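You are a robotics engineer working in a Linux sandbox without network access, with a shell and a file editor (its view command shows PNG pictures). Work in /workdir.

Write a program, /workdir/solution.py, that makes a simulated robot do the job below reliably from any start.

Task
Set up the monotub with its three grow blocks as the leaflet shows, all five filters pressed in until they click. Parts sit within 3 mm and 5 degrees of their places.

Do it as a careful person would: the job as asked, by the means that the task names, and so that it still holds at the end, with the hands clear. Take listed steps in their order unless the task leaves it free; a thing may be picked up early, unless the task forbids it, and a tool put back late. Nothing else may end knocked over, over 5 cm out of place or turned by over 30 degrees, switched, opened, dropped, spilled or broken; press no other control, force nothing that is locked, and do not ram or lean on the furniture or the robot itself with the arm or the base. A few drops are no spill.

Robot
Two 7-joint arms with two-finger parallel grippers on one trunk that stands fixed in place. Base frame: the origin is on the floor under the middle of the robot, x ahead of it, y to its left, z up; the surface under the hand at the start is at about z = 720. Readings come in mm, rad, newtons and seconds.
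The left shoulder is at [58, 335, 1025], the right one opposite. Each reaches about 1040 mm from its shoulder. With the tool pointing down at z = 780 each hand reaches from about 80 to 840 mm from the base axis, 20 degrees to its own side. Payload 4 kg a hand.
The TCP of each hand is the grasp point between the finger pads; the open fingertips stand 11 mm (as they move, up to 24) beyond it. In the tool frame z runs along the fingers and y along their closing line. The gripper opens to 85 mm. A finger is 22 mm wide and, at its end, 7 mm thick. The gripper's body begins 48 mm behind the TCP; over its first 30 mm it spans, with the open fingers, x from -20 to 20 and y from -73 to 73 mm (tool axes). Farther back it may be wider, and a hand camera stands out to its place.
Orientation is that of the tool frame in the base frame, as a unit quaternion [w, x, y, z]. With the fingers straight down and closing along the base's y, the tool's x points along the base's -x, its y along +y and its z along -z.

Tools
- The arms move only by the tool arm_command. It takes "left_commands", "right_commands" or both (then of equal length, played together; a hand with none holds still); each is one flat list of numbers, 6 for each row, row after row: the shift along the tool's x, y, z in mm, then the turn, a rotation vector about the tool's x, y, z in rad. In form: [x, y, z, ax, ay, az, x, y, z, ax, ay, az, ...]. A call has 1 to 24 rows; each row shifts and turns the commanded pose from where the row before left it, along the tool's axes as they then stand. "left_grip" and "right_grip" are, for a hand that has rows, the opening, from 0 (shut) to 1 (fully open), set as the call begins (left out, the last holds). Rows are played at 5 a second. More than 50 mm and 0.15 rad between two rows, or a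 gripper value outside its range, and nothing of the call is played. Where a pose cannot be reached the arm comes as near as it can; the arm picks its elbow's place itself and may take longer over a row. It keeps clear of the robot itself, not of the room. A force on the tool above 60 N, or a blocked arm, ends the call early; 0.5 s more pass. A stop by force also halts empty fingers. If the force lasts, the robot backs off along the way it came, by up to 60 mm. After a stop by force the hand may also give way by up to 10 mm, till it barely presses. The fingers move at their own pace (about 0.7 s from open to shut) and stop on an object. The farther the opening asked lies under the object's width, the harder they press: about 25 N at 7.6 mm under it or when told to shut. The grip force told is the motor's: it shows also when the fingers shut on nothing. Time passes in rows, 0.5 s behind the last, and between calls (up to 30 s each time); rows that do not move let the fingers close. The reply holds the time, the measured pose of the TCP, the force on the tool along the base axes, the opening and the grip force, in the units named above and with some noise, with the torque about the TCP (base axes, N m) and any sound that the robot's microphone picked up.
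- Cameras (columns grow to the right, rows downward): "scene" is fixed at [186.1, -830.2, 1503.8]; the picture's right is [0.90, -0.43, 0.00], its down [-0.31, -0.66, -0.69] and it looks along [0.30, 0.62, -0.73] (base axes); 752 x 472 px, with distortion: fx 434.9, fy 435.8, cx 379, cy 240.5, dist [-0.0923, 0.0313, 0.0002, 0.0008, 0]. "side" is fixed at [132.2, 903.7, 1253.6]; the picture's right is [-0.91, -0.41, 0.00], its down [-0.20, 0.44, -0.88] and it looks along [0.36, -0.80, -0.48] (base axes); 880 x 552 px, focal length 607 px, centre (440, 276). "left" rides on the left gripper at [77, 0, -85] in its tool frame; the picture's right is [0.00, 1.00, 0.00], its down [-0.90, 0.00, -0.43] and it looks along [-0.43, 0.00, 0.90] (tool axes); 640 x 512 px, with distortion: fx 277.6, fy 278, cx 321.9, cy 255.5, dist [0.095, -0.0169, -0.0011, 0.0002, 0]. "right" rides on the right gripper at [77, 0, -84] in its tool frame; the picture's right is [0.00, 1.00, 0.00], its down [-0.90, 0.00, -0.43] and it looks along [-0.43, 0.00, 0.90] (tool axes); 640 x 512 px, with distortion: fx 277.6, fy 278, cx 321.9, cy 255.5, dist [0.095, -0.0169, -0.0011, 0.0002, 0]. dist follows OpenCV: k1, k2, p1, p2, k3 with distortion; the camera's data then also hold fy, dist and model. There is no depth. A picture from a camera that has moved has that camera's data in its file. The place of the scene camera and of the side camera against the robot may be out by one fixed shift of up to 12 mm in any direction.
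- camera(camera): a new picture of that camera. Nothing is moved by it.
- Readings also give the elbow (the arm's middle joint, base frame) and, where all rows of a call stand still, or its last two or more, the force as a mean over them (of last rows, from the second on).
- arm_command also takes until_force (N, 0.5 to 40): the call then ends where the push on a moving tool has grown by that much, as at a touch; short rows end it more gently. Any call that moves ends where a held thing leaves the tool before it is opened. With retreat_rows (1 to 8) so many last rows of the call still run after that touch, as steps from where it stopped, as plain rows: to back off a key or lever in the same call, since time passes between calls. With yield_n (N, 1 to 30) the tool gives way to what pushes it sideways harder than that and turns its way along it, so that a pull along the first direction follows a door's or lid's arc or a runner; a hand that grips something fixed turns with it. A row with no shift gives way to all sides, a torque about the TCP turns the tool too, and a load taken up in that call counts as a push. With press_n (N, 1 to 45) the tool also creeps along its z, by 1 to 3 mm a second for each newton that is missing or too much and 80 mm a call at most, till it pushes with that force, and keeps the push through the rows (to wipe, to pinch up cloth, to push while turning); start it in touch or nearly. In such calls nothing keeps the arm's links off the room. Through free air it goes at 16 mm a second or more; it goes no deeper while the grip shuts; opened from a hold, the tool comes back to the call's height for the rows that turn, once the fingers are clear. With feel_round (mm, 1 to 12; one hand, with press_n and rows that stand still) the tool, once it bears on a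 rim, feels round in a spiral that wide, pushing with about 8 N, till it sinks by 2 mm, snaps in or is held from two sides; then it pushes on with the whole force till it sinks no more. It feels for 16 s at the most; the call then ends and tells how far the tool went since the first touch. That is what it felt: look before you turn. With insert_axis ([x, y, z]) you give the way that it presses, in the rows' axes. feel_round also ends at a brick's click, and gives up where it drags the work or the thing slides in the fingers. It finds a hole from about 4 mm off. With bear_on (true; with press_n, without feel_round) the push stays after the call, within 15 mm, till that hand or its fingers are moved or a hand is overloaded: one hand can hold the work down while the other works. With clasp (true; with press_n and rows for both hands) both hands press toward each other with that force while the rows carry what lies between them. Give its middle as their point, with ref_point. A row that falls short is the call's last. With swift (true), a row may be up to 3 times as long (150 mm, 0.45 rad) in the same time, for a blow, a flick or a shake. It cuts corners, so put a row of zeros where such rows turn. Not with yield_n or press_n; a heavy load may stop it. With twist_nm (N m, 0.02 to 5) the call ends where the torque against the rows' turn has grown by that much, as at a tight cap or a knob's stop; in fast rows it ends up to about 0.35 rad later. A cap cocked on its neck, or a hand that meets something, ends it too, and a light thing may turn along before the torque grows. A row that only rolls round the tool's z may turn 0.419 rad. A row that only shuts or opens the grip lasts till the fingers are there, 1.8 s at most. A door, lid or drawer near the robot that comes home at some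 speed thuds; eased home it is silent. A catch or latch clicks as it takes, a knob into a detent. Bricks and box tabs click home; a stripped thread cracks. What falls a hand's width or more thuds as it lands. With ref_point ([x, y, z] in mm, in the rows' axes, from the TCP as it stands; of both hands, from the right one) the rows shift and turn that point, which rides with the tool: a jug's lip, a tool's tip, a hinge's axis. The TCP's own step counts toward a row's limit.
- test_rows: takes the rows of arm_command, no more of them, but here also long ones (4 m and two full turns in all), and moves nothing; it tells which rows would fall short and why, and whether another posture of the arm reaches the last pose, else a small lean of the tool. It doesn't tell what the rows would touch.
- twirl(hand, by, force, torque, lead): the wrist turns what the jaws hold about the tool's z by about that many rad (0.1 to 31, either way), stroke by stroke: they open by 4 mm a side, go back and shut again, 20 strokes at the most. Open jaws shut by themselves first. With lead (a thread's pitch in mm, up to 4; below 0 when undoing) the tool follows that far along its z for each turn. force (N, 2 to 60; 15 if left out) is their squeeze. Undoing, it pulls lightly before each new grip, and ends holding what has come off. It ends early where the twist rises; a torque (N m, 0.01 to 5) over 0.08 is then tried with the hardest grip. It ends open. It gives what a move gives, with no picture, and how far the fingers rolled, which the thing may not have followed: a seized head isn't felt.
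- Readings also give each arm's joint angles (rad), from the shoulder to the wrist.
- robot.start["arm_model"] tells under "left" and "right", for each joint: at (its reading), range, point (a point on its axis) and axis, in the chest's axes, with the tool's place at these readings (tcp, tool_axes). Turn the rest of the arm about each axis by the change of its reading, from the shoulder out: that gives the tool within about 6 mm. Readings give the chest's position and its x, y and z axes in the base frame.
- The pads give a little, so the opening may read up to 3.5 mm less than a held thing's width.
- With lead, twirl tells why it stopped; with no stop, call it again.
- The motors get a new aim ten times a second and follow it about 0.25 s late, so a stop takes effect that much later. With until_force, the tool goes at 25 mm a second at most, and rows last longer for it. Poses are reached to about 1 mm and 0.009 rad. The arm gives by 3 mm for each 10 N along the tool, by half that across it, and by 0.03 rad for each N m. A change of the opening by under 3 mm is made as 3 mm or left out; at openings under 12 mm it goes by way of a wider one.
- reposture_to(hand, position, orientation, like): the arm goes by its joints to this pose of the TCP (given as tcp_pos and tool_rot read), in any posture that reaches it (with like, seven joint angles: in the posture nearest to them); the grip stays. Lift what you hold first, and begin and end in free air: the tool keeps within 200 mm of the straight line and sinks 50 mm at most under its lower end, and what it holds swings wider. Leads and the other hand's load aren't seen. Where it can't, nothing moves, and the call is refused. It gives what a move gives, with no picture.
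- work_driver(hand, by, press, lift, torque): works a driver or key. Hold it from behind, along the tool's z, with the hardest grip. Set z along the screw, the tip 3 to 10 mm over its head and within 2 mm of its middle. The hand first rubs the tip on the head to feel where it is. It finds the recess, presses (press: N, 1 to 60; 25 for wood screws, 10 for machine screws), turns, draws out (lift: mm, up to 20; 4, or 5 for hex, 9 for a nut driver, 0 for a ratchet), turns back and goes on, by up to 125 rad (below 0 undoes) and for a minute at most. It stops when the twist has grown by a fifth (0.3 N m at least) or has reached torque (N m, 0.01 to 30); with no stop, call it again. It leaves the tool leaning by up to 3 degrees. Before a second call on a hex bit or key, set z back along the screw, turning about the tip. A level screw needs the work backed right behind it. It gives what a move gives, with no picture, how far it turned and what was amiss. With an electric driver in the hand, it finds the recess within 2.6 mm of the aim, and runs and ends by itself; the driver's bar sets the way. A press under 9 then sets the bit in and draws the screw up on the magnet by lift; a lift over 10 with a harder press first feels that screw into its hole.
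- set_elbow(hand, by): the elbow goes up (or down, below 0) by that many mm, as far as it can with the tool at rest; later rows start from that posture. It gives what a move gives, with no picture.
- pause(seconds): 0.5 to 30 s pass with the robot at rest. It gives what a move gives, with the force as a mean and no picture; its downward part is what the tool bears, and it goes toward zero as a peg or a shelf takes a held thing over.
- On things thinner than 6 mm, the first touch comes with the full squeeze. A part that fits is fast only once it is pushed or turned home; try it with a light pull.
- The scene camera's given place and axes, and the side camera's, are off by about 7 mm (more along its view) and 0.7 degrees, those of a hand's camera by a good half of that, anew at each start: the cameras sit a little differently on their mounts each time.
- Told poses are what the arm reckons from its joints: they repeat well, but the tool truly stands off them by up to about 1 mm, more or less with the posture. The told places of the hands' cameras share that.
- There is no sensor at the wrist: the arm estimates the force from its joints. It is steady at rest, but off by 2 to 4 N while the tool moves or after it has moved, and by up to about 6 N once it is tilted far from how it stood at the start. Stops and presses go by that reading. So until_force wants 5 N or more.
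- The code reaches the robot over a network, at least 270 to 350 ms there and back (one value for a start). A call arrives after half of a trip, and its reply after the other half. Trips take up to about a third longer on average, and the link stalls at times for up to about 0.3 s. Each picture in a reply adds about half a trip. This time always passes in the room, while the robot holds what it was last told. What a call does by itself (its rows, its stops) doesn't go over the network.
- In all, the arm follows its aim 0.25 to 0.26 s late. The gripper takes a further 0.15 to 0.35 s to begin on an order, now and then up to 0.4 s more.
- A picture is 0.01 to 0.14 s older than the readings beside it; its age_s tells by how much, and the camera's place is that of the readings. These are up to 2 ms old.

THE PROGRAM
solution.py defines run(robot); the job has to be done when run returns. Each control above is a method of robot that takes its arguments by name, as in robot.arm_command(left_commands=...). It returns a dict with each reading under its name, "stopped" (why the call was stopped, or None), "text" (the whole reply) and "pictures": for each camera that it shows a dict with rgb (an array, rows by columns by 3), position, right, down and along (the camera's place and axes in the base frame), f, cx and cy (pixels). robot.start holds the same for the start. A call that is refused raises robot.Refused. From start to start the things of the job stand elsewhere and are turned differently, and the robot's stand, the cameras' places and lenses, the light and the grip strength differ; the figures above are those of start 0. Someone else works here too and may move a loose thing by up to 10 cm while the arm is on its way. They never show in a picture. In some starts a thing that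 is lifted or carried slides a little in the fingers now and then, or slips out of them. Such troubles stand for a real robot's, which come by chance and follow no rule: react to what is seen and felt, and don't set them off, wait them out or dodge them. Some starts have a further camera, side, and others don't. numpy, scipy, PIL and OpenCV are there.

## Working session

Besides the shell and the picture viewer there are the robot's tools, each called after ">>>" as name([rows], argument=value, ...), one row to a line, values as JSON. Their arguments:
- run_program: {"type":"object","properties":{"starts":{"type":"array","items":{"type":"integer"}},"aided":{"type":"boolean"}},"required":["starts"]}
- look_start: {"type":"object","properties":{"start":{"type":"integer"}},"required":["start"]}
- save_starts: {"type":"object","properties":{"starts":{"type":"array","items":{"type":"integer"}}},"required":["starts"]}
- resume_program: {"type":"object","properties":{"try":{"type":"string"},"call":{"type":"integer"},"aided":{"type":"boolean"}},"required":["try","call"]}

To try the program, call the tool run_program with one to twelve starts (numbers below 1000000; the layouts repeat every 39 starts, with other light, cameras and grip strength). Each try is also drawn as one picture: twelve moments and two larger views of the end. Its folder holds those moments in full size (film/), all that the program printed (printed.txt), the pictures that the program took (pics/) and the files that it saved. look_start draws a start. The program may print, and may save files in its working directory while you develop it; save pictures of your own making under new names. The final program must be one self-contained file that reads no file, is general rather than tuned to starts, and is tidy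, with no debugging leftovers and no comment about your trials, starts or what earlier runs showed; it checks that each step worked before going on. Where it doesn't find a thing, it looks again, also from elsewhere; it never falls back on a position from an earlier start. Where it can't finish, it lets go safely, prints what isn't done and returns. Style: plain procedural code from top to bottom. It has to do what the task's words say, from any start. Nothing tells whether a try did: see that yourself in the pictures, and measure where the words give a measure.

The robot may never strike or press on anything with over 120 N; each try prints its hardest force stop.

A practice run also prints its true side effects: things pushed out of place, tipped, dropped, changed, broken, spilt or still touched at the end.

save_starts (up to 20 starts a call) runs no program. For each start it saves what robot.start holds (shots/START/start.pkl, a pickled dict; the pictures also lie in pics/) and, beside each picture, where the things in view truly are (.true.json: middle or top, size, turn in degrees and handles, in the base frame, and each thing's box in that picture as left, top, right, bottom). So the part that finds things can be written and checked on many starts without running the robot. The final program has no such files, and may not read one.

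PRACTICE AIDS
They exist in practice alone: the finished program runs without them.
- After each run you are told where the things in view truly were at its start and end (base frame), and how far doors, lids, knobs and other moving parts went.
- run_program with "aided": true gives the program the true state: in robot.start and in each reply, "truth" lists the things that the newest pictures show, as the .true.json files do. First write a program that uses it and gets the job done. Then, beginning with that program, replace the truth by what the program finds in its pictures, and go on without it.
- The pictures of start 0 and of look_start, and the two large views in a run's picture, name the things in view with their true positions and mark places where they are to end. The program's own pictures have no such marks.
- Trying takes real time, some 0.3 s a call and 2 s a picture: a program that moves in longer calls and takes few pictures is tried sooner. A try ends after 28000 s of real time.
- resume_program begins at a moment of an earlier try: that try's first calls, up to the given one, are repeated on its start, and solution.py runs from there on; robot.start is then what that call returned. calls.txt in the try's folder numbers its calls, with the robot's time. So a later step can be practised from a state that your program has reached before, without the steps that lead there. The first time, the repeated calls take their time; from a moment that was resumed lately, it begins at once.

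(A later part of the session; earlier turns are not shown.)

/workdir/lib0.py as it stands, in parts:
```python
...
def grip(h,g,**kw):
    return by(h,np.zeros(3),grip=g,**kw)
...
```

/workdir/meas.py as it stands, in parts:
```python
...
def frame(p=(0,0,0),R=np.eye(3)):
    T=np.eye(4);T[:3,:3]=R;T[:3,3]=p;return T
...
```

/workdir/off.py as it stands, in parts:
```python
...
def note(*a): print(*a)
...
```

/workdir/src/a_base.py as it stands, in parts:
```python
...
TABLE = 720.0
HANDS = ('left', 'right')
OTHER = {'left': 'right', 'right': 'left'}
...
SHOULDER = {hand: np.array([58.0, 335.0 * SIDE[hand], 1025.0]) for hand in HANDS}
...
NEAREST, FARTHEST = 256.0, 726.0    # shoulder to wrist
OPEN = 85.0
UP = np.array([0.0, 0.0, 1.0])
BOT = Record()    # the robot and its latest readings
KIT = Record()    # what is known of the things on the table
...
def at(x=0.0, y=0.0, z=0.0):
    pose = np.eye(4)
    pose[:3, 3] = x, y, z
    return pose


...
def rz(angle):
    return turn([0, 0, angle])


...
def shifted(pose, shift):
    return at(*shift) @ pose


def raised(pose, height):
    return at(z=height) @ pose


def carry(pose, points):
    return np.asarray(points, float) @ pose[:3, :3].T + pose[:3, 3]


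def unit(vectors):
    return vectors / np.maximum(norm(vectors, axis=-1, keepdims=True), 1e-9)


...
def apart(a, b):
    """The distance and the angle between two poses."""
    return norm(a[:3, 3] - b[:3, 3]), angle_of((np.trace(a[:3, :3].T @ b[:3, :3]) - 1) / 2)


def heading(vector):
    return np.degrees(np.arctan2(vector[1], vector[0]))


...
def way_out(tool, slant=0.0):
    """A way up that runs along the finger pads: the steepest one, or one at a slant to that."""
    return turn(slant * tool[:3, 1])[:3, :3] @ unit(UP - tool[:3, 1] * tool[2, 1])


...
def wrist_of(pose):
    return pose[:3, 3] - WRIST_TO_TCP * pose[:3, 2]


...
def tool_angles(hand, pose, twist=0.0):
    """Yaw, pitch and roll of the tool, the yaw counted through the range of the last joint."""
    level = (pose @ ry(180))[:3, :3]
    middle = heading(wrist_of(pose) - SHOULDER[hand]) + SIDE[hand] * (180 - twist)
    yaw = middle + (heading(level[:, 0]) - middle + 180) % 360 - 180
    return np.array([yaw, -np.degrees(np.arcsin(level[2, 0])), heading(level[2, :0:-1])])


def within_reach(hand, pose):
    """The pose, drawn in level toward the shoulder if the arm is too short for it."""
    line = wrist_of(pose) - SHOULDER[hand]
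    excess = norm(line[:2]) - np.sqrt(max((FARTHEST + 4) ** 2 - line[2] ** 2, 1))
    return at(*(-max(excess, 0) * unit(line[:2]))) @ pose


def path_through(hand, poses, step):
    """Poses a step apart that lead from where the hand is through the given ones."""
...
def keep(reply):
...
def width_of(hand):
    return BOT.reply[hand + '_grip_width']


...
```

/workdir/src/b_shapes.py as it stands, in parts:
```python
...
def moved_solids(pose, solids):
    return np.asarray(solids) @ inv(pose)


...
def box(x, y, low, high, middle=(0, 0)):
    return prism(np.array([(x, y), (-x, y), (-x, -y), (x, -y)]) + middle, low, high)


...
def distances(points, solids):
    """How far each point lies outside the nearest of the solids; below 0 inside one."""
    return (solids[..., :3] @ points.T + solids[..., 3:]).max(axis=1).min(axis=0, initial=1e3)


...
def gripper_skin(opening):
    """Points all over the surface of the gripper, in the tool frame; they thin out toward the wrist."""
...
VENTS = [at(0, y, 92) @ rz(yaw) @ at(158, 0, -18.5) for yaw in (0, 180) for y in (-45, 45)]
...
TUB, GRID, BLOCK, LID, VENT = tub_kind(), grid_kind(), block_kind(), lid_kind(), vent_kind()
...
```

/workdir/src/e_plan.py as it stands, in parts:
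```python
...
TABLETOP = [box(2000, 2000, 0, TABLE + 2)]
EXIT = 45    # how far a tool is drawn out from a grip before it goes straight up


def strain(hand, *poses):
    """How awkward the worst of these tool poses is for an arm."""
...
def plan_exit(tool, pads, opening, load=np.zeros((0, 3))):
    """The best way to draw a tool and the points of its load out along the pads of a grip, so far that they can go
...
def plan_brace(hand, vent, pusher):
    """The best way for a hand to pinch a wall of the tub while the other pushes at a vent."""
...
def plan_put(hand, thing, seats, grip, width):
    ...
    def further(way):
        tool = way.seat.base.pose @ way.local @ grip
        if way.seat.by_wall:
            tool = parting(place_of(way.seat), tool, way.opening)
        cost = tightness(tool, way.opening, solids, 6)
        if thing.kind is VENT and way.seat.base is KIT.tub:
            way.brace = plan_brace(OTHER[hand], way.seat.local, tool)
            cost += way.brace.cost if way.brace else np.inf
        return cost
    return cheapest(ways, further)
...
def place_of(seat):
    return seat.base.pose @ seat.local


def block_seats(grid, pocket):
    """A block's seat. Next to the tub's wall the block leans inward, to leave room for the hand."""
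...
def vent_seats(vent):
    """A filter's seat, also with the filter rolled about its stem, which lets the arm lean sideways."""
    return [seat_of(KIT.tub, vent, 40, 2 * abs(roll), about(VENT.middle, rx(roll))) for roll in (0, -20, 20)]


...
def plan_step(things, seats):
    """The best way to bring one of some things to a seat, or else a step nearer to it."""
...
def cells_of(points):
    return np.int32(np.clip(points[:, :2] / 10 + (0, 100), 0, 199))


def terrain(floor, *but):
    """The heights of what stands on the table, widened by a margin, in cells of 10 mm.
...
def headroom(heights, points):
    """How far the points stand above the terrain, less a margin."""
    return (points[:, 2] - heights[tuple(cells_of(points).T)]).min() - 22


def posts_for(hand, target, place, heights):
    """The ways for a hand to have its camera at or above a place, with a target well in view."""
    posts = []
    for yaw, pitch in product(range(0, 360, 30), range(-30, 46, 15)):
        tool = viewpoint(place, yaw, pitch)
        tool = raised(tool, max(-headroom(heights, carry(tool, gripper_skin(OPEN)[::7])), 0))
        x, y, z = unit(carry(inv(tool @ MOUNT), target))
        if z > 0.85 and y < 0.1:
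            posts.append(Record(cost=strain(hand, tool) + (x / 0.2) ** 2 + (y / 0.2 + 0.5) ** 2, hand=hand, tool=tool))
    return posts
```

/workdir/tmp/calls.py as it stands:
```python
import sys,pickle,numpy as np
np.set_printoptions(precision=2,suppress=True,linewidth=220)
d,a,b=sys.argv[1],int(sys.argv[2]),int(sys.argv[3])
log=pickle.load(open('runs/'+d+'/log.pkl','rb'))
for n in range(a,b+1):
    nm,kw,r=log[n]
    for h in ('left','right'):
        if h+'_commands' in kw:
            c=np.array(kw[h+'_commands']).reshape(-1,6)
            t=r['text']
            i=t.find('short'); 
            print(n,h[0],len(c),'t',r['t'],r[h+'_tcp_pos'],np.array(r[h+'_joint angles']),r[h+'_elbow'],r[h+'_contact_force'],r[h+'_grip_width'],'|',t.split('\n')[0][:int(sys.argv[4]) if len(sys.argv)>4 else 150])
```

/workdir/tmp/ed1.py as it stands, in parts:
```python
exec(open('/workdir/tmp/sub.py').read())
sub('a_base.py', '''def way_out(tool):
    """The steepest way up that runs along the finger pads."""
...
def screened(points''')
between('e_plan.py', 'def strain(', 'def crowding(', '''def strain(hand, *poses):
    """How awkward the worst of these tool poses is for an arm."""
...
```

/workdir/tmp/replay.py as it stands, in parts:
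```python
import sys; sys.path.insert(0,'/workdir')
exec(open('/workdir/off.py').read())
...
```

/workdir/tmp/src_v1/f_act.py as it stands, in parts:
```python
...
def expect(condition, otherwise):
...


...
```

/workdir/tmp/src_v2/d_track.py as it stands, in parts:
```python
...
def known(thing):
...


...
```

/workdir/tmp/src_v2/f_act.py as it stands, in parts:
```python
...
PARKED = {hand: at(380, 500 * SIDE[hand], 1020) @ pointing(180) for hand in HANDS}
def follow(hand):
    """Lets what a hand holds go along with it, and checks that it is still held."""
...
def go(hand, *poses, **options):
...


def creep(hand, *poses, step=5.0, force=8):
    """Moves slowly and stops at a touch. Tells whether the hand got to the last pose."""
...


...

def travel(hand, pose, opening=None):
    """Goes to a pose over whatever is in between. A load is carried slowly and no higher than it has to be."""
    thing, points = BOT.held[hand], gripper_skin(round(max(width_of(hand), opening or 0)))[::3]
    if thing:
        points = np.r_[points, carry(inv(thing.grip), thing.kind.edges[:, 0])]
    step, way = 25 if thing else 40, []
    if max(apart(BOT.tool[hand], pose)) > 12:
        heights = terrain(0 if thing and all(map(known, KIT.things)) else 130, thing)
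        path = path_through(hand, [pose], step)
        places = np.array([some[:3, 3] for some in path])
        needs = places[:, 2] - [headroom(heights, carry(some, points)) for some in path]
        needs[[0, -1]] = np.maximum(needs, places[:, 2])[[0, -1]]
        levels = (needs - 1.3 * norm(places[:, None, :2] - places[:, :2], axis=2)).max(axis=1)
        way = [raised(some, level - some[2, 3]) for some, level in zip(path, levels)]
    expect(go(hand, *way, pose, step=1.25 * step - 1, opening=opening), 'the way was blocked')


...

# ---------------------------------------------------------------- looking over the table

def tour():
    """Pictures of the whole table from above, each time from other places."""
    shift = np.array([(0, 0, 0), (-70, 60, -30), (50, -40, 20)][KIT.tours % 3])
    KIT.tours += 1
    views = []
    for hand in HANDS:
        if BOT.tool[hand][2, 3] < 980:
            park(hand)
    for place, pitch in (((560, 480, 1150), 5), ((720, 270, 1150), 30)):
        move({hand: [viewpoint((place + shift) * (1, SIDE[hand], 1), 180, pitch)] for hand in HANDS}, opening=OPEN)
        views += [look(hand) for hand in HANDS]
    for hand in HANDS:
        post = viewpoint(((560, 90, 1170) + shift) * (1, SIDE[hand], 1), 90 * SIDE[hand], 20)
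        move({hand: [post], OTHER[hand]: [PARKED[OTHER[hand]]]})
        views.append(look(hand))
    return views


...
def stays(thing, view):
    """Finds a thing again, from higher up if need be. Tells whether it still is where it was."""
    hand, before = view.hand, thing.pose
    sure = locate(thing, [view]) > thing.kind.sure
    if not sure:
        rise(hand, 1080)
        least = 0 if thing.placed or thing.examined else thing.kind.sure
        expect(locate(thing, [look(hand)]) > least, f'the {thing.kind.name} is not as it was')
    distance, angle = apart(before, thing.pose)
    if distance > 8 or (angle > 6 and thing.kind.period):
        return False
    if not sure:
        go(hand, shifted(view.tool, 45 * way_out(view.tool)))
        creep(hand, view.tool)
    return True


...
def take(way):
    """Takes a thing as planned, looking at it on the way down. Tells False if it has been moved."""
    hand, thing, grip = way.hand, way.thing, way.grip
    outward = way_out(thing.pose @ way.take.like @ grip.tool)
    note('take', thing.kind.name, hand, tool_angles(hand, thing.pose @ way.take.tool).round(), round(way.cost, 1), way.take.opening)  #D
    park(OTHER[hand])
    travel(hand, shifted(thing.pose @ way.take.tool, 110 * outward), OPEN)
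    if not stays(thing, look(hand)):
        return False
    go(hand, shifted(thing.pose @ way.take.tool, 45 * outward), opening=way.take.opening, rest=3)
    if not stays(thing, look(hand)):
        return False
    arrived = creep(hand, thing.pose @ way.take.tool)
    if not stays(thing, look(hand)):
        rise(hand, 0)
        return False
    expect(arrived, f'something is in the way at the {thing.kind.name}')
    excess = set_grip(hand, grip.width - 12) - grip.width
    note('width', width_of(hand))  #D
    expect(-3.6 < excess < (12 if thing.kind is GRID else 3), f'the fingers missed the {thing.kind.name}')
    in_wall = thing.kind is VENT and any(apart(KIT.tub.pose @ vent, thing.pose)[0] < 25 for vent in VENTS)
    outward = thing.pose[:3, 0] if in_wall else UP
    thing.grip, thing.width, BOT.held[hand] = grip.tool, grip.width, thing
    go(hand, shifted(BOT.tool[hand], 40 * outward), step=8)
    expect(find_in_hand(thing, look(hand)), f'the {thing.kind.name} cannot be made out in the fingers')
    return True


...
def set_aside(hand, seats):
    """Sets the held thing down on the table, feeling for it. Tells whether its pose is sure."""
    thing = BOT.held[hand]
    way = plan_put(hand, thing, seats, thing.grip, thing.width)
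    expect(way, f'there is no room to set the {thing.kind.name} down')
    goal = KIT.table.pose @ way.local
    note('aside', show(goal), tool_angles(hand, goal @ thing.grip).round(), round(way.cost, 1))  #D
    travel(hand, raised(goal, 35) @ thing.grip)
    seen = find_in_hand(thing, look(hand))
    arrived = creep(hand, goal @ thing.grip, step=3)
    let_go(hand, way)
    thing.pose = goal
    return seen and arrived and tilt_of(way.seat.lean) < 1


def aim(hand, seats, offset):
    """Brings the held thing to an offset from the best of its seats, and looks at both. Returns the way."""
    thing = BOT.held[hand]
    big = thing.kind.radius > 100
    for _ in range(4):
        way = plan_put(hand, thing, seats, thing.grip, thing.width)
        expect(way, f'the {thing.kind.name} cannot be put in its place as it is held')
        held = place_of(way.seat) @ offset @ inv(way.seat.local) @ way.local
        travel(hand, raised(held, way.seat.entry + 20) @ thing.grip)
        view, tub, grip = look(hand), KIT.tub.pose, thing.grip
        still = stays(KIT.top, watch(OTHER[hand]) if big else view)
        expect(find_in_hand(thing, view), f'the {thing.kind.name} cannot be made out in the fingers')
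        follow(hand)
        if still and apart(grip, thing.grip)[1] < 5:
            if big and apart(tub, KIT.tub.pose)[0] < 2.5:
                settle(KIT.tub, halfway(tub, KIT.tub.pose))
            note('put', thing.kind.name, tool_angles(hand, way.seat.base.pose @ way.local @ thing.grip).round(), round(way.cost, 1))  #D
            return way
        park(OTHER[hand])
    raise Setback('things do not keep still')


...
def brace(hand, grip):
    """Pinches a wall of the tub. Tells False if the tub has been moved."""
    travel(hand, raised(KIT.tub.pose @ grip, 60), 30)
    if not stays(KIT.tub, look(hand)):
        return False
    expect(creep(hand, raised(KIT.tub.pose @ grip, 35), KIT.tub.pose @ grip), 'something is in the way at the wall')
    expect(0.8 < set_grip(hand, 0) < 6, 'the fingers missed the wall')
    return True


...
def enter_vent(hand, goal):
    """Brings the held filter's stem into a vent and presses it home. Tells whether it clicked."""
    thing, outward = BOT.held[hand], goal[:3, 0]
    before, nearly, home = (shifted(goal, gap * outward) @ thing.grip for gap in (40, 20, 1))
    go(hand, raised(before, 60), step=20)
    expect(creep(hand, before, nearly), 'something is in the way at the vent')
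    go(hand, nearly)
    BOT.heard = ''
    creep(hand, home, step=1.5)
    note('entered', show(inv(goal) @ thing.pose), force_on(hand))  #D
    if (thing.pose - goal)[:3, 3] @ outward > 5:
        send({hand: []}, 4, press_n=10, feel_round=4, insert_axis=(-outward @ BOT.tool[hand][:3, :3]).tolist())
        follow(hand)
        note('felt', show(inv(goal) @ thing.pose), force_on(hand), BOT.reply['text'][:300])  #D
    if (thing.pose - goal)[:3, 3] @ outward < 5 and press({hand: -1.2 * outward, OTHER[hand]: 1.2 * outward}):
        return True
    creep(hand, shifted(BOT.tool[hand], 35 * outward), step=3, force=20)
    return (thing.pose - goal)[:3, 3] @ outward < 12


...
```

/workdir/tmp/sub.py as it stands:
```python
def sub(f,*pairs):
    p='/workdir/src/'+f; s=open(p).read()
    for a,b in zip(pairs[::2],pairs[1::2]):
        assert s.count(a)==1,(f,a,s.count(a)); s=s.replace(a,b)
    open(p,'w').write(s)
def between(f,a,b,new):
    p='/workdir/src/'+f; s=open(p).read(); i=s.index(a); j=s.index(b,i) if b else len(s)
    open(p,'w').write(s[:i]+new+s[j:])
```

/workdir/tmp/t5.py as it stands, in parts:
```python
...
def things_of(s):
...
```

```bash
cd /workdir; cat > tmp/ed2.py <<'E'
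exec(open('/workdir/tmp/sub.py').read())
between('f_act.py', 'def travel(', '# ---------------------------------------------------------------- looking over', '''def load_of(hand):
    """Points of what a hand holds, in the tool frame."""
    thing = BOT.held[hand]
    return carry(inv(thing.grip), thing.kind.edges[:, 0]) if thing else np.zeros((0, 3))


def drawn_out(hand, tool):
    """Where a hand goes from a pose to come clear of what it is at."""
    way = plan_exit(tool, tool, width_of(hand), carry(tool, load_of(hand)))
    return shifted(tool, EXIT * (way.outward if way else way_out(tool)))


def rise(hand, height):
    """Draws a hand out along its fingers and then straight up to a height."""
    clear = drawn_out(hand, BOT.tool[hand])
    go(hand, clear, step=15)
    go(hand, raised(clear, max(height - clear[2, 3], 0)))


def flipped(hand):
    """Whether the shoulder or the wrist of an arm has turned over, so that a joint may soon run into its end."""
    joints = np.array(BOT.reply[hand + '_joint angles'])
    return joints[[1, 5]].min() < -0.3 or np.abs(joints[[0, 2, 4]]).max() > 2.5


def unflip(hand):
    """Brings an arm that has flipped back to its usual posture, high above the table."""
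    if flipped(hand):
        note('UNFLIP', hand, np.round(BOT.reply[hand + '_joint angles'], 2))  #D
        rise(hand, 1080)
        pose = raised(PARKED[hand], 60)
        try:
            keep(BOT.robot.reposture_to(hand=hand, position=pose[:3, 3].tolist(), like=[0, 0.4, 0, 1.5, 0, 1.3, 0],
                                        orientation=np.roll(Rotation.from_matrix(pose[:3, :3]).as_quat(), 1).tolist()))
        except BOT.robot.Refused:
            note('REFUSED')  #D
            go(hand, pose)
        follow(hand)


def route(hand, pose, step, opening):
    """Poses that lead to a pose over whatever is in between, with a load no higher than it has to be."""
    thing = BOT.held[hand]
    points = np.r_[gripper_skin(round(max(width_of(hand), opening or 0)))[::3], load_of(hand)]
    heights = terrain(0 if thing and all(map(known, KIT.things)) else 130, thing)
    path = plan_detour(hand, pose, load_of(hand), step) if thing else path_through(hand, [pose], step)
    places = np.array([some[:3, 3] for some in path])
    needs = places[:, 2] - [headroom(heights, carry(some, points)) for some in path]
    needs[[0, -1]] = np.maximum(needs, places[:, 2])[[0, -1]]
    levels = (needs - 1.3 * norm(places[:, None, :2] - places[:, :2], axis=2)).max(axis=1)
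    return [raised(some, level - some[2, 3]) for some, level in zip(path, levels)]


def travel(hand, pose, opening=None):
    """Goes to a pose, slowly with a load. Tells whether the arm reaches it."""
    step = 25 if BOT.held[hand] else 40
    for _ in range(2):
        unflip(hand)
        way = route(hand, pose, step, opening) if max(apart(BOT.tool[hand], pose)) > 12 else []
        expect(go(hand, *way, pose, step=1.25 * step - 1, opening=opening), 'the way was blocked')
        distance, angle = apart(BOT.tool[hand], within_reach(hand, pose))
        if distance < 8 and angle < 3:
            return True
        note('SHORT', hand, round(distance), round(angle), np.round(BOT.reply[hand + '_joint angles'], 2))  #D
    return False


def reach(hand, pose, opening=None):
    expect(travel(hand, pose, opening), f'the {hand} arm falls short')


def park(hand):
    if apart(BOT.tool[hand], PARKED[hand])[0] > 20:
        travel(hand, PARKED[hand], OPEN)


''')
sub('f_act.py', '''    for hand in HANDS:
        if BOT.tool[hand][2, 3] < 980:
            park(hand)
''', '''    for hand in HANDS:
        unflip(hand)
        if BOT.tool[hand][2, 3] < 980:
            park(hand)
''', '''        go(hand, shifted(view.tool, 45 * way_out(view.tool)))
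''', '''        go(hand, drawn_out(hand, view.tool))
''', '''    hand, thing, grip = way.hand, way.thing, way.grip
    outward = way_out(thing.pose @ way.take.like @ grip.tool)
''', '''    hand, thing, grip, outward = way.hand, way.thing, way.grip, way.take.exit.outward
''', '''    travel(hand, shifted(thing.pose @ way.take.tool, 110 * outward), OPEN)
''', '''    reach(hand, shifted(thing.pose @ way.take.tool, EXIT * outward + 65 * UP), way.take.opening)
''', '''    go(hand, shifted(thing.pose @ way.take.tool, 45 * outward), opening=way.take.opening, rest=3)
''', '''    go(hand, shifted(thing.pose @ way.take.tool, EXIT * outward), step=20, rest=2)
''', '''    outward = thing.pose[:3, 0] if in_wall else UP
''', '''    outward = thing.pose[:3, 0] if in_wall else outward
''', '''    go(hand, shifted(BOT.tool[hand], 40 * outward), step=8)
''', '''    go(hand, shifted(BOT.tool[hand], EXIT * outward), step=8)
''', '''    travel(hand, raised(goal, 35) @ thing.grip)
''', '''    reach(hand, raised(goal, 35) @ thing.grip)
''', '''        travel(hand, raised(held, way.seat.entry + 20) @ thing.grip)
''', '''        reach(hand, raised(held, way.seat.entry + 20) @ thing.grip)
''', '''    travel(hand, raised(KIT.tub.pose @ grip, 60), 30)
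''', '''    reach(hand, raised(KIT.tub.pose @ grip, 60), 30)
''')
sub('e_plan.py', '''def posts_for(''', '''def plan_detour(hand, pose, load, step):
    """A path that brings the points of a load to a pose, round small things that it would knock away if it fell."""
    big = [thing for thing in KIT.things if thing.placed or thing.kind.radius > 50 or not known(thing)]
    small = terrain(0, BOT.held[hand], *big) > TABLE
    direct = path_through(hand, [pose], step)
    aside = unit(np.cross(UP, (pose - direct[0])[:3, 3]))
    paths = [direct]
    for offset in range(-240, 241, 60):
        via = shifted(direct[len(direct) // 2], offset * aside)
        if strain(hand, via) < 10 and distances(via[None, :3, 3], KIT.area)[0] < -60:
            paths.append(path_through(hand, [via, pose], step))
    return min(paths, key=lambda path: sum(1 + 4 * small[tuple(cells_of(carry(some, load)).T)].any() for some in path))


def posts_for(''')
E
python3 tmp/ed2.py; cat > tmp/t6.py <<'E'
import sys; sys.path.insert(0,'/workdir'); sys.path.insert(0,'/workdir/tmp')
from t5 import *
tot=np.zeros(4)
for s in map(int,sys.argv[1:]):
    things_of(s); out=[]
    grid=[t for t in KIT.things if t.kind is GRID][0]; grid.pose=KIT.tub.pose@at(z=4); grid.placed=True
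    for x in (82.5,-82.5,0):
        ts=[t for t in KIT.things if t.kind is BLOCK and not t.placed]; seats=block_seats(grid,at(x,0,12))
        p=plan_step(ts,seats); t=p.thing; h=p.hand; t.grip=p.grip.tool
        BOT.tool={h:raised(t.pose@p.take.tool,45)}; BOT.held={h:t}; BOT.reply={h+'_joint angles':[0]*7}
        pose=raised(p.put.seat.base.pose@p.put.local,145)@t.grip
        load=load_of(h)
        smalls=np.array([o.pose[:3,3] for o in KIT.things if o.kind.radius<50])
        def over(path): return sum(distances(smalls,moved_solids(q@inv(t.grip),[box(27.5,65,-500,500)])).min()<20 for q in path)
        a=path_through(h,[pose],25); b=plan_detour(h,pose,load,25)
        out.append((len(a),over(a),len(b),over(b))); tot+=out[-1]
        t.pose=place_of(p.put.seat); t.placed=True
    print(s,np.array(out).tolist(),flush=True)
print(tot)
E
export OPENBLAS_NUM_THREADS=1; (python3 tmp/t6.py $(seq 0 19) > tmp/p1.txt &  python3 tmp/t6.py $(seq 20 38) > tmp/p2.txt; wait); tail -n 8 tmp/p1.txt tmp/p2.txt
```

```text
==> tmp/p1.txt <==
13 [[14, 7, 25, 0], [19, 5, 29, 0], [23, 6, 29, 0]]
14 [[14, 4, 14, 4], [20, 5, 20, 5], [25, 4, 25, 4]]
15 [[17, 0, 17, 0], [15, 11, 15, 11], [25, 7, 29, 4]]
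16 [[19, 6, 19, 6], [19, 7, 27, 1], [22, 3, 24, 0]]
17 [[15, 7, 15, 7], [14, 0, 14, 0], [23, 4, 23, 4]]
18 [[15, 0, 15, 0], [14, 5, 21, 0], [24, 4, 28, 0]]
19 [[20, 6, 20, 2], [15, 8, 15, 8], [26, 4, 28, 0]]
[1243.  279. 1410.  126.]

==> tmp/p2.txt <==
32 [[14, 0, 14, 0], [14, 1, 14, 1], [23, 0, 23, 0]]
33 [[17, 0, 19, 0], [15, 0, 15, 0], [22, 0, 22, 0]]
34 [[21, 4, 23, 2], [18, 4, 18, 4], [25, 2, 25, 4]]
35 [[16, 7, 22, 0], [18, 6, 18, 6], [22, 5, 30, 2]]
36 [[18, 6, 18, 6], [24, 4, 26, 0], [25, 6, 27, 7]]
37 [[19, 5, 21, 4], [21, 7, 29, 0], [28, 6, 34, 0]]
38 [[18, 4, 18, 4], [17, 5, 17, 5], [24, 4, 26, 0]]
[1134.  237. 1292.  111.]
```

```bash
cd /workdir; grep -B6 -A1 "in the way" runs/017_start20/log.txt | cut -c1-250; python3 tmp/replay.py 017_start20 $(grep "in the way" runs/017_start20/log.txt | head -1 | cut -d' ' -f1) | head -24 | cut -c1-200
```

```text
160 t361 locate tub (0.2 0.2 -0.0 | 0.0 0.0 -0.0) 0.79 174
160 t361 in hand vent filter (-0.3 0.0 0.3 | 0.1 0.1 -0.1) 0.8 79
160 t361 put vent filter [181.  -0.  45.] 22.4
162 t368 locate tub (-1.1 0.5 0.0 | -0.0 0.0 0.1) 0.61 208
165 t374 locate tub (0.5 -0.6 -0.0 | 0.0 0.0 -0.2) 0.81 174
165 t374 in hand vent filter (0.0 -0.0 -0.1 | 0.0 0.0 0.0) 0.78 79
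167 t382 SETBACK something is in the way at the vent
171 t393 aside (500.0 -40.0 720.0 | 0.0 0.0 -120.0) [60. -0.  0.] 12.1
--
209 t494 in hand vent filter (-1.6 0.1 3.7 | 0.1 4.7 -0.4) 0.8 77
209 t494 put vent filter [178.  -3.  45.] 19.3
211 t502 locate tub (-0.2 0.6 -0.0 | 0.0 -0.0 -0.0) 0.62 233
214 t508 locate tub (0.2 -0.6 -0.0 | 0.0 -0.0 0.0) 0.74 178
214 t508 in hand vent filter (0.0 -0.0 -0.0 | -0.0 0.0 -0.0) 0.79 77
216 t512 stopped stopped in row 4 (left hand): the force on the tool changed by as much as was asked; the c {'left': ('(765.0 106.9 880.5 | 135.1 2.8 -2.4)', array([3.2, 0.8, 1.5]))}
216 t512 SETBACK something is in the way at the vent
220 t524 aside (500.0 -40.0 720.0 | 0.0 0.0 -120.0) [60. -5. -0.] 12.1
[787. 105. 882.] [181.  -0.  45.] [('tub', np.float64(18.9), [-11.0, -25.0, 23.0]), ('vent ', np.float64(-0.0), [-11.0, -18.0, 20.0])]
[789. 105. 877.] [181.  -0.  45.] [('tub', np.float64(20.1), [-11.0, -25.0, 23.0]), ('vent ', np.float64(-3.0), [-8.0, 18.0, 5.0])]
[789. 105. 873.] [181.  -0.  45.] [('tub', np.float64(20.4), [-11.0, -25.0, 23.0]), ('vent ', np.float64(-6.0), [-8.0, 18.0, 5.0])]
[789. 105. 869.] [181.  -0.  45.] [('tub', np.float64(20.7), [-11.0, -25.0, 23.0]), ('vent ', np.float64(-8.4), [-11.0, 18.0, 5.0])]
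[790. 105. 865.] [181.  -0.  45.] [('tub', np.float64(20.7), [-13.0, -56.0, -36.0]), ('vent ', np.float64(-8.7), [-11.0, 18.0, -5.0])]
[790. 105. 860.] [181.  -0.  45.] [('tub', np.float64(18.5), [-14.0, -54.0, -30.0]), ('vent ', np.float64(-9.0), [-11.0, 18.0, -10.0])]
[790. 105. 856.] [181.  -0.  45.] [('tub', np.float64(18.7), [-14.0, -49.0, -22.0]), ('vent ', np.float64(-9.0), [-11.0, 18.0, 5.0])]
[790. 105. 852.] [181.  -0.  45.] [('tub', np.float64(18.9), [-14.0, -49.0, -22.0]), ('vent ', np.float64(-8.8), [-11.0, 18.0, 0.0])]
[790. 105. 848.] [181.  -0.  45.] [('tub', np.float64(19.1), [-14.0, -45.0, -20.0]), ('vent ', np.float64(-8.6), [-11.0, 18.0, -5.0])]
[791. 105. 843.] [181.  -0.  45.] [('tub', np.float64(19.2), [-14.0, -43.0, -19.0]), ('vent ', np.float64(-8.4), [-11.0, 25.0, -5.0])]
[791. 105. 839.] [181.  -0.  45.] [('tub', np.float64(18.5), [-26.0, -36.0, -78.0]), ('vent ', np.float64(-8.2), [-11.0, 25.0, -10.0])]
[791. 105. 835.] [181.  -0.  45.] [('tub', np.float64(15.1), [-28.0, -35.0, -78.0]), ('vent ', np.float64(-8.2), [-13.0, 43.0, -19.0])]
[791. 105. 831.] [181.  -0.  45.] [('tub', np.float64(12.1), [-22.0, -40.0, -56.0]), ('vent ', np.float64(-8.3), [-13.0, 45.0, -20.0])]
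[791. 105. 826.] [181.  -0.  45.] [('tub', np.float64(10.0), [-33.0, -30.0, -78.0]), ('vent ', np.float64(-8.4), [-13.0, 45.0, -20.0])]
[791. 105. 822.] [181.  -0.  45.] [('tub', np.float64(8.4), [-35.0, -28.0, -78.0]), ('vent ', np.float64(-8.4), [-13.0, 52.0, -26.0])]
[791. 105. 822.] [181.  -0.  45.] [('tub', np.float64(8.4), [-35.0, -28.0, -78.0]), ('vent ', np.float64(-8.4), [-13.0, 49.0, -22.0])]
[791. 105. 822.] [181.  -0.  45.] [('tub', np.float64(8.4), [-35.0, -28.0, -78.0]), ('vent ', np.float64(-8.4), [-13.0, 49.0, -22.0])]
[791. 105. 822.] [181.  -0.  45.] [('tub', np.float64(8.4), [-35.0, -28.0, -78.0]), ('vent ', np.float64(-8.4), [-13.0, 49.0, -22.0])]
[791. 104. 822.] [181.  -0.  45.] [('tub', np.float64(8.4), [-35.0, -28.0, -78.0]), ('vent ', np.float64(-8.4), [-13.0, 49.0, -22.0])]
[791. 104. 822.] [181.  -0.  45.] [('tub', np.float64(8.4), [-35.0, -28.0, -78.0]), ('vent ', np.float64(-8.4), [-13.0, 45.0, -20.0])]
[791. 104. 822.] [181.  -0.  45.] [('tub', np.float64(8.4), [-35.0, -28.0, -78.0]), ('vent ', np.float64(-8.4), [-13.0, 45.0, -20.0])]
bow: [478.1, 369.8, 1053.1]
right_tcp_pos: [459.9, 86.4, 858.1]
right_tool_rot: [-0.002, 0.698, 0.716, -0.001]
```

```bash
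cd /workdir; python3 tmp/calls.py 017_start20 158 167 0; python3 tmp/calls.py 017_start20 207 216 0;  grep "put vent\|take vent\|entered" runs/017_start20/log.txt | cut -c1-120
```

```text
159 l 20 t 360.8 [781.1, 102.9, 926.7] [-0.09  1.37 -1.11  0.28  0.3   1.5  -0.18] [468.0, 376.1, 1115.0] [2.2, 0.9, 0.1] 36.7 | 
161 r 23 t 367.9 [461.0, 85.9, 917.2] [ 1.09  0.78  0.58  1.2  -0.41  1.27  1.06] [204.2, -68.8, 1322.1] [0.1, -1.3, 0.3] 29.9 | 
163 r 14 t 372.2 [459.7, 86.1, 857.9] [ 1.08  0.84  0.56  1.28 -0.45  1.15  1.1 ] [214.2, -53.2, 1301.0] [-1.0, 0.4, 1.5] 29.9 | 
164 r 3 t 374.3 [459.9, 86.5, 858.1] [ 1.08  0.84  0.55  1.29 -0.45  1.14  1.1 ] [214.0, -54.1, 1303.0] [-0.1, -0.2, 1.4] 3.3 | 
166 l 4 t 376.7 [787.4, 105.3, 881.7] [-0.09  1.43 -1.1   0.28  0.3   1.46 -0.13] [473.0, 376.9, 1089.8] [3.6, 0.9, 2.1] 36.7 | 
167 l 20 t 381.5 [791.1, 104.5, 822.3] [-0.07  1.52 -1.08  0.24  0.29  1.42 -0.08] [478.1, 369.8, 1053.1] [1.6, -0.3, 0.2] 36.7 | 
207 l 24 t 493.0 [783.8, 103.9, 926.6] [-0.08  1.38 -1.18  0.24  0.38  1.52 -0.19] [470.0, 371.0, 1109.9] [1.1, -1.0, -1.8] 36.7 | 
208 l 2 t 494.3 [783.9, 103.9, 926.5] [-0.08  1.38 -1.18  0.25  0.38  1.51 -0.19] [469.9, 371.0, 1111.0] [0.9, 0.2, -1.7] 36.7 | 
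210 r 23 t 501.6 [457.7, 86.8, 917.3] [ 1.15  0.8   0.7   1.21 -0.5   1.3   1.13] [191.0, -55.1, 1314.9] [-1.7, -1.0, 0.8] 29.9 | 
212 r 14 t 506.1 [459.6, 86.9, 857.5] [ 1.14  0.87  0.68  1.29 -0.55  1.16  1.16] [200.1, -38.9, 1294.0] [-2.0, -1.1, 1.8] 29.9 | 
213 r 3 t 508.1 [459.8, 86.9, 857.9] [ 1.14  0.87  0.68  1.29 -0.55  1.16  1.17] [199.8, -39.0, 1295.0] [-1.5, -1.1, 1.8] 2.9 | 
215 l 4 t 510.6 [763.2, 107.6, 884.0] [-0.1   1.43 -1.17  0.29  0.37  1.53 -0.15] [473.0, 381.0, 1090.0] [2.1, 2.0, -0.4] 36.7 | 
216 l 21 t 512.3 [765.0, 106.9, 880.5] [-0.08  1.44 -1.16  0.24  0.36  1.56 -0.13] [475.0, 371.2, 1083.9] [3.2, 0.8, 1.5] 36.7 | 
149 t336 take vent filter left [252.   0.   0.] 30.2 52
160 t361 put vent filter [181.  -0.  45.] 22.4
196 t460 take vent filter left [60. -0.  0.] 31.9 52
209 t494 put vent filter [178.  -3.  45.] 19.3
245 t590 take vent filter left [60. -0.  0.] 32.0 52
258 t624 put vent filter [182.  -0.  45.] 19.3
267 t649 entered (7.2 0.5 0.4 | -0.0 -0.4 -0.0) [ 4.2 -0.3  0.1]
289 t685 take vent filter left [263.   5.   0.] 20.1 52
300 t708 put vent filter [182.   5.  -1.] 10.8
309 t734 entered (0.9 -0.0 -0.4 | 0.1 0.2 0.1) [ 3.9 -1.  -0.1]
330 t766 take vent filter right [-120.    0.    0.] 14.0 52
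342 t796 put vent filter [-178.   -1.   -1.] 4.6
351 t821 entered (2.0 -0.1 -0.1 | 0.6 -0.1 0.3) [-1.3 -0.2  0.5]
374 t855 take vent filter right [-117.   15.    0.] 22.2 52
386 t879 put vent filter [-178.   15.   -0.] 7.4
395 t903 entered (1.8 0.2 -0.3 | -0.2 -0.3 -0.1) [-2.3  0.1  1.2]
```

```bash
cd /workdir; cat > tmp/t7.py <<'E'
import sys; sys.path.insert(0,'/workdir'); sys.path.insert(0,'/workdir/tmp')
from t5 import *
for s in map(int,sys.argv[1:]):
    things_of(s); out=[]
    for t in KIT.things:
        if t.kind in (GRID,BLOCK): t.pose=at(0,0,-2000)
    for vent in sorted(VENTS, key=lambda vent: -(KIT.tub.pose @ vent)[0, 3])[:3]:
        ts=[t for t in KIT.things if t.kind is VENT and not t.placed]
        p=plan_step(ts,vent_seats(vent))
        if not p: out.append('NONE'); continue
        tool=p.put.seat.base.pose@p.put.local@p.grip.tool; o=place_of(p.put.seat)[:3,0]
        out.append('%s %s c%.0f d%.0f/%.0f'%(p.hand[0],tool_angles(p.hand,tool).round(),p.put.cost,norm(wrist_of(tool)-SHOULDER[p.hand]),norm(wrist_of(tool)+18*o-SHOULDER[p.hand])))
        p.thing.pose=place_of(p.put.seat); p.thing.placed=True
    print(s,KIT.tub.pose[:2,3],round(heading(KIT.tub.pose[:3,0])),out,flush=True)
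E
python3 tmp/t7.py 2 3 5 8 13 19 20 24 25 36
```

```text
2 [592. 101.] 3 ['l [183.  -0.  45.] c20 d697/714', 'l [183.   5.   0.] c10 d706/723', 'r [-177.   -0.    0.] c4 d540/527']
3 [602. -98.] -161 ['l [195.  -4.  45.] c16 d701/716', 'l [195.  -4.  45.] c14 d653/669', 'r [-161.   -0.    0.] c5 d435/417']
5 [546. -52.] 163 ['r [-197.    5.    0.] c7 d706/720', 'r [-197.   -0.    0.] c1 d675/690', 'l [163.  -0.   0.] c1 d461/445']
8 [594.  55.] -138 ['l [222.   5.   0.] c7 d715/724', 'l [222.  -0.   0.] c0 d656/667', 'r [-138.   10.    0.] c1 d458/441']
13 [588.   6.] 39 ['l [215.  -4.  45.] c14 d573/586', 'l [219.  -0.   0.] c0 d670/681', 'r [-141.   -0.    0.] c1 d482/465']
19 [681. -11.] -62 ['r [-238.   -4.  -45.] c15 d559/566', 'r [-242.   -0.    0.] c0 d690/694', 'l [118.  -0.   0.] c1 d618/605']
20 [603. 134.] 1 ['l [181.  -0.  45.] c22 d713/731', 'l [181.   5.   0.] c11 d712/729', 'r [-179.   -0.    0.] c5 d574/563']
24 [570.  43.] 178 ['l [178.   5.   0.] c10 d711/728', 'r [-182.   -0.  -45.] c15 d681/698', 'l [178.  -0.   0.] c6 d433/419']
25 [ 576. -146.] 172 ['r [-188.    5.    0.] c9 d707/723', 'r [-188.   -0.    0.] c4 d700/717', 'l [172.  -0.   0.] c2 d555/542']
36 [ 589. -111.] 163 ['r [-193.   -4.  -45.] c15 d669/686', 'r [-197.   -0.    0.] c3 d703/718', 'l [163.  -0.   0.] c2 d531/515']
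```

```bash
cd /workdir; cat > tmp/ed3.py <<'E'
exec(open('/workdir/tmp/sub.py').read())
sub('e_plan.py', '''            way.brace = plan_brace(OTHER[hand], way.seat.local, tool)
            cost += way.brace.cost if way.brace else np.inf
''', '''            stretch = norm(wrist_of(shifted(tool, NEARLY * place_of(way.seat)[:3, 0])) - SHOULDER[hand]) - FARTHEST
            way.brace = stretch < 5 and plan_brace(OTHER[hand], way.seat.local, tool)
            cost += way.brace.cost + (max(stretch + 12, 0) / 4) ** 2 if way.brace else np.inf
''', '''EXIT = 45    # how far a tool is drawn out from a grip before it goes straight up
''', '''EXIT = 45    # how far a tool is drawn out from a grip before it goes straight up
NEARLY = 17    # how far before its seat a vent filter is lined up
''')
sub('a_base.py', '(FARTHEST + 4) ** 2', '(FARTHEST + 6) ** 2')
sub('f_act.py', '''for gap in (40, 20, 1))''', '''for gap in (NEARLY + 12, NEARLY, 1))''',
'''    expect(creep(hand, before, nearly), 'something is in the way at the vent')
''', '''    expect(creep(hand, before, nearly) or creep(hand, nearly), 'something is in the way at the vent')
''')
E
python3 tmp/ed3.py; python3 tmp/t7.py 2 3 5 8 13 19 20 24 25 36
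```

```text
2 [592. 101.] 3 ['l [183.  -0.  45.] c20 d697/714', 'l [183.   5.   0.] c14 d706/723', 'r [-177.   -0.    0.] c4 d540/527']
3 [602. -98.] -161 ['l [195.  -4.  45.] c16 d701/716', 'l [195.  -4.  45.] c14 d653/669', 'r [-161.   -0.    0.] c5 d435/417']
5 [546. -52.] 163 ['r [-197.    5.    0.] c8 d706/720', 'r [-197.   -0.    0.] c1 d675/690', 'l [163.  -0.   0.] c1 d461/445']
8 [594.  55.] -138 ['l [222.   5.   0.] c13 d715/724', 'l [222.  -0.   0.] c0 d656/667', 'r [-138.   10.    0.] c1 d458/441']
13 [588.   6.] 39 ['l [215.  -4.  45.] c14 d573/586', 'l [219.  -0.   0.] c0 d670/681', 'r [-141.   -0.    0.] c1 d482/465']
19 [681. -11.] -62 ['r [-238.   -4.  -45.] c15 d559/566', 'r [-242.   -0.    0.] c0 d690/694', 'l [118.  -0.   0.] c1 d618/605']
20 [603. 134.] 1 ['l [181.  -0.  45.] c38 d713/731', 'l [181.   5.   0.] c23 d712/729', 'r [-179.   -0.    0.] c5 d574/563']
24 [570.  43.] 178 ['l [178.  -0.  45.] c16 d693/711', 'r [-182.   -0.  -45.] c15 d681/698', 'l [178.  -0.   0.] c6 d433/419']
25 [ 576. -146.] 172 ['r [-188.    5.    0.] c13 d707/723', 'r [-188.   -0.    0.] c5 d700/717', 'l [172.  -0.   0.] c2 d555/542']
36 [ 589. -111.] 163 ['r [-193.   -4.  -45.] c15 d669/686', 'r [-197.   -0.    0.] c4 d703/718', 'l [163.  -0.   0.] c2 d531/515']
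```

>>> save_starts(starts=[59,98,137,60,99])

```text
shots/59: start.pkl, pics/000_scene.true.json, pics/000_right.true.json, pics/000_left.true.json, pics/000_side.true.json
shots/98: start.pkl, pics/000_scene.true.json, pics/000_right.true.json, pics/000_left.true.json, pics/000_side.true.json
shots/137: start.pkl, pics/000_scene.true.json, pics/000_right.true.json, pics/000_left.true.json, pics/000_side.true.json
shots/60: start.pkl, pics/000_scene.true.json, pics/000_right.true.json, pics/000_left.true.json, pics/000_side.true.json
shots/99: start.pkl, pics/000_scene.true.json, pics/000_right.true.json, pics/000_left.true.json, pics/000_side.true.json
```

```bash
cd /workdir; python3 - <<'E'
import json,pickle
for s in (20,59,98,137,21,60,99):
    T=json.load(open(f'shots/{s}/pics/000_scene.true.json'))['things']
    r=pickle.load(open(f'shots/{s}/start.pkl','rb'))
    print(s,[(t['name'][:6],t['centre'],t['yaw']) for t in T if t['name'] in('monotub','drain grid','mist nozzle')],r['chest position'],r['right_tcp_pos'],r['right_joint angles'][:2])
E
```

```text
20 [('monotu', [603.0, 134.0, 785.0], 1.0), ('drain ', [788.0, 432.0, 740.0], 84.0), ('mist n', [459.0, -407.0, 742.0], -124.0)] [-0.0, -0.1, 1024.8] [374.2, -37.2, 1085.9] [0.74, 0.281]
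59 [('monotu', [603.0, 134.0, 785.0], 1.0), ('drain ', [788.0, 432.0, 740.0], 84.0), ('mist n', [459.0, -407.0, 742.0], -124.0)] [-0.1, -0.2, 1024.7] [529.8, -121.3, 1000.7] [0.084, 0.595]
98 [('monotu', [603.0, 134.0, 785.0], 1.0), ('drain ', [788.0, 432.0, 740.0], 84.0), ('mist n', [459.0, -407.0, 742.0], -124.0)] [-0.1, -0.1, 1024.8] [374.1, -46.8, 1027.5] [0.632, 0.3]
137 [('monotu', [603.0, 134.0, 785.0], 1.0), ('drain ', [788.0, 432.0, 740.0], 84.0), ('mist n', [459.0, -407.0, 742.0], -124.0)] [-0.1, -0.1, 1024.9] [446.5, -108.7, 1093.3] [0.154, 0.37]
21 [('monotu', [550.0, -150.0, 785.0], -90.0), ('drain ', [925.0, 90.0, 740.0], -61.0), ('mist n', [525.0, -334.0, 742.0], 147.0)] [-0.1, 0.0, 1024.7] [470.0, -273.0, 1053.0] [-0.672, 0.607]
60 [('monotu', [550.0, -150.0, 785.0], -90.0), ('drain ', [925.0, 90.0, 740.0], -61.0), ('mist n', [525.0, -334.0, 742.0], 147.0)] [0.0, -0.0, 1024.8] [537.8, -391.9, 1016.7] [0.431, 0.543]
99 [('monotu', [550.0, -150.0, 785.0], -90.0), ('drain ', [925.0, 90.0, 740.0], -61.0), ('mist n', [525.0, -334.0, 742.0], 147.0)] [-0.1, -0.1, 1024.7] [476.4, -261.2, 1020.3] [-0.595, 0.579]
```

```bash
cd /workdir; cat > tmp/t8.py <<'E'
import sys; sys.path.insert(0,'/workdir'); sys.path.insert(0,'/workdir/tmp')
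from t5 import *
for s in map(int,sys.argv[1:]):
    things_of(s); P=KIT.tub.pose
    if P[0,0]<0: P=P@rz(180)
    print(s,P[:2,3],round(heading(P[:3,0])),[(t.kind.name[:4],(inv(P)@t.pose)[:2,3].round().tolist()) for t in KIT.things if t.kind.radius<50 and norm((inv(P)@t.pose)[:2,3])<300])
E
python3 tmp/t8.py 2 3 5 8 13 19 20 24 25 36
```

```text
2 [592. 101.] 3 [('vent', [-61.0, 247.0]), ('vent', [28.0, 206.0]), ('vent', [-108.0, -202.0]), ('vent', [-49.0, -276.0])]
3 [602. -98.] 19 [('vent', [47.0, 225.0]), ('vent', [-112.0, 258.0]), ('vent', [-199.0, -182.0]), ('vent', [-141.0, -151.0])]
5 [546. -52.] -17 [('vent', [-231.0, 9.0]), ('vent', [-8.0, -221.0])]
8 [594.  55.] 42 [('vent', [64.0, 233.0]), ('vent', [-230.0, -103.0]), ('fan ', [-285.0, 30.0])]
13 [588.   6.] 39 [('fan', [-213.0, -108.0]), ('vent', [39.0, 231.0]), ('vent', [77.0, 192.0]), ('vent', [-284.0, -68.0])]
19 [681. -11.] -62 [('vent', [-253.0, -0.0]), ('vent', [-272.0, 78.0]), ('vent', [173.0, -224.0]), ('vent', [184.0, -146.0]), ('fan ', [105.0, -272.0])]
20 [603. 134.] 1 [('humi', [-141.0, -228.0]), ('vent', [-95.0, 171.0]), ('vent', [7.0, 159.0]), ('vent', [-43.0, -287.0])]
24 [570.  43.] -2 [('mist', [-25.0, -157.0]), ('vent', [-118.0, 199.0]), ('vent', [-58.0, 177.0]), ('vent', [-66.0, -214.0]), ('vent', [86.0, -159.0])]
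25 [ 576. -146.] -8 [('vent', [-48.0, 190.0]), ('vent', [-92.0, -197.0]), ('vent', [-17.0, -199.0])]
36 [ 589. -111.] -17 [('vent', [-25.0, 263.0]), ('vent', [-161.0, 243.0]), ('vent', [21.0, -250.0]), ('fan ', [-14.0, -190.0])]
```

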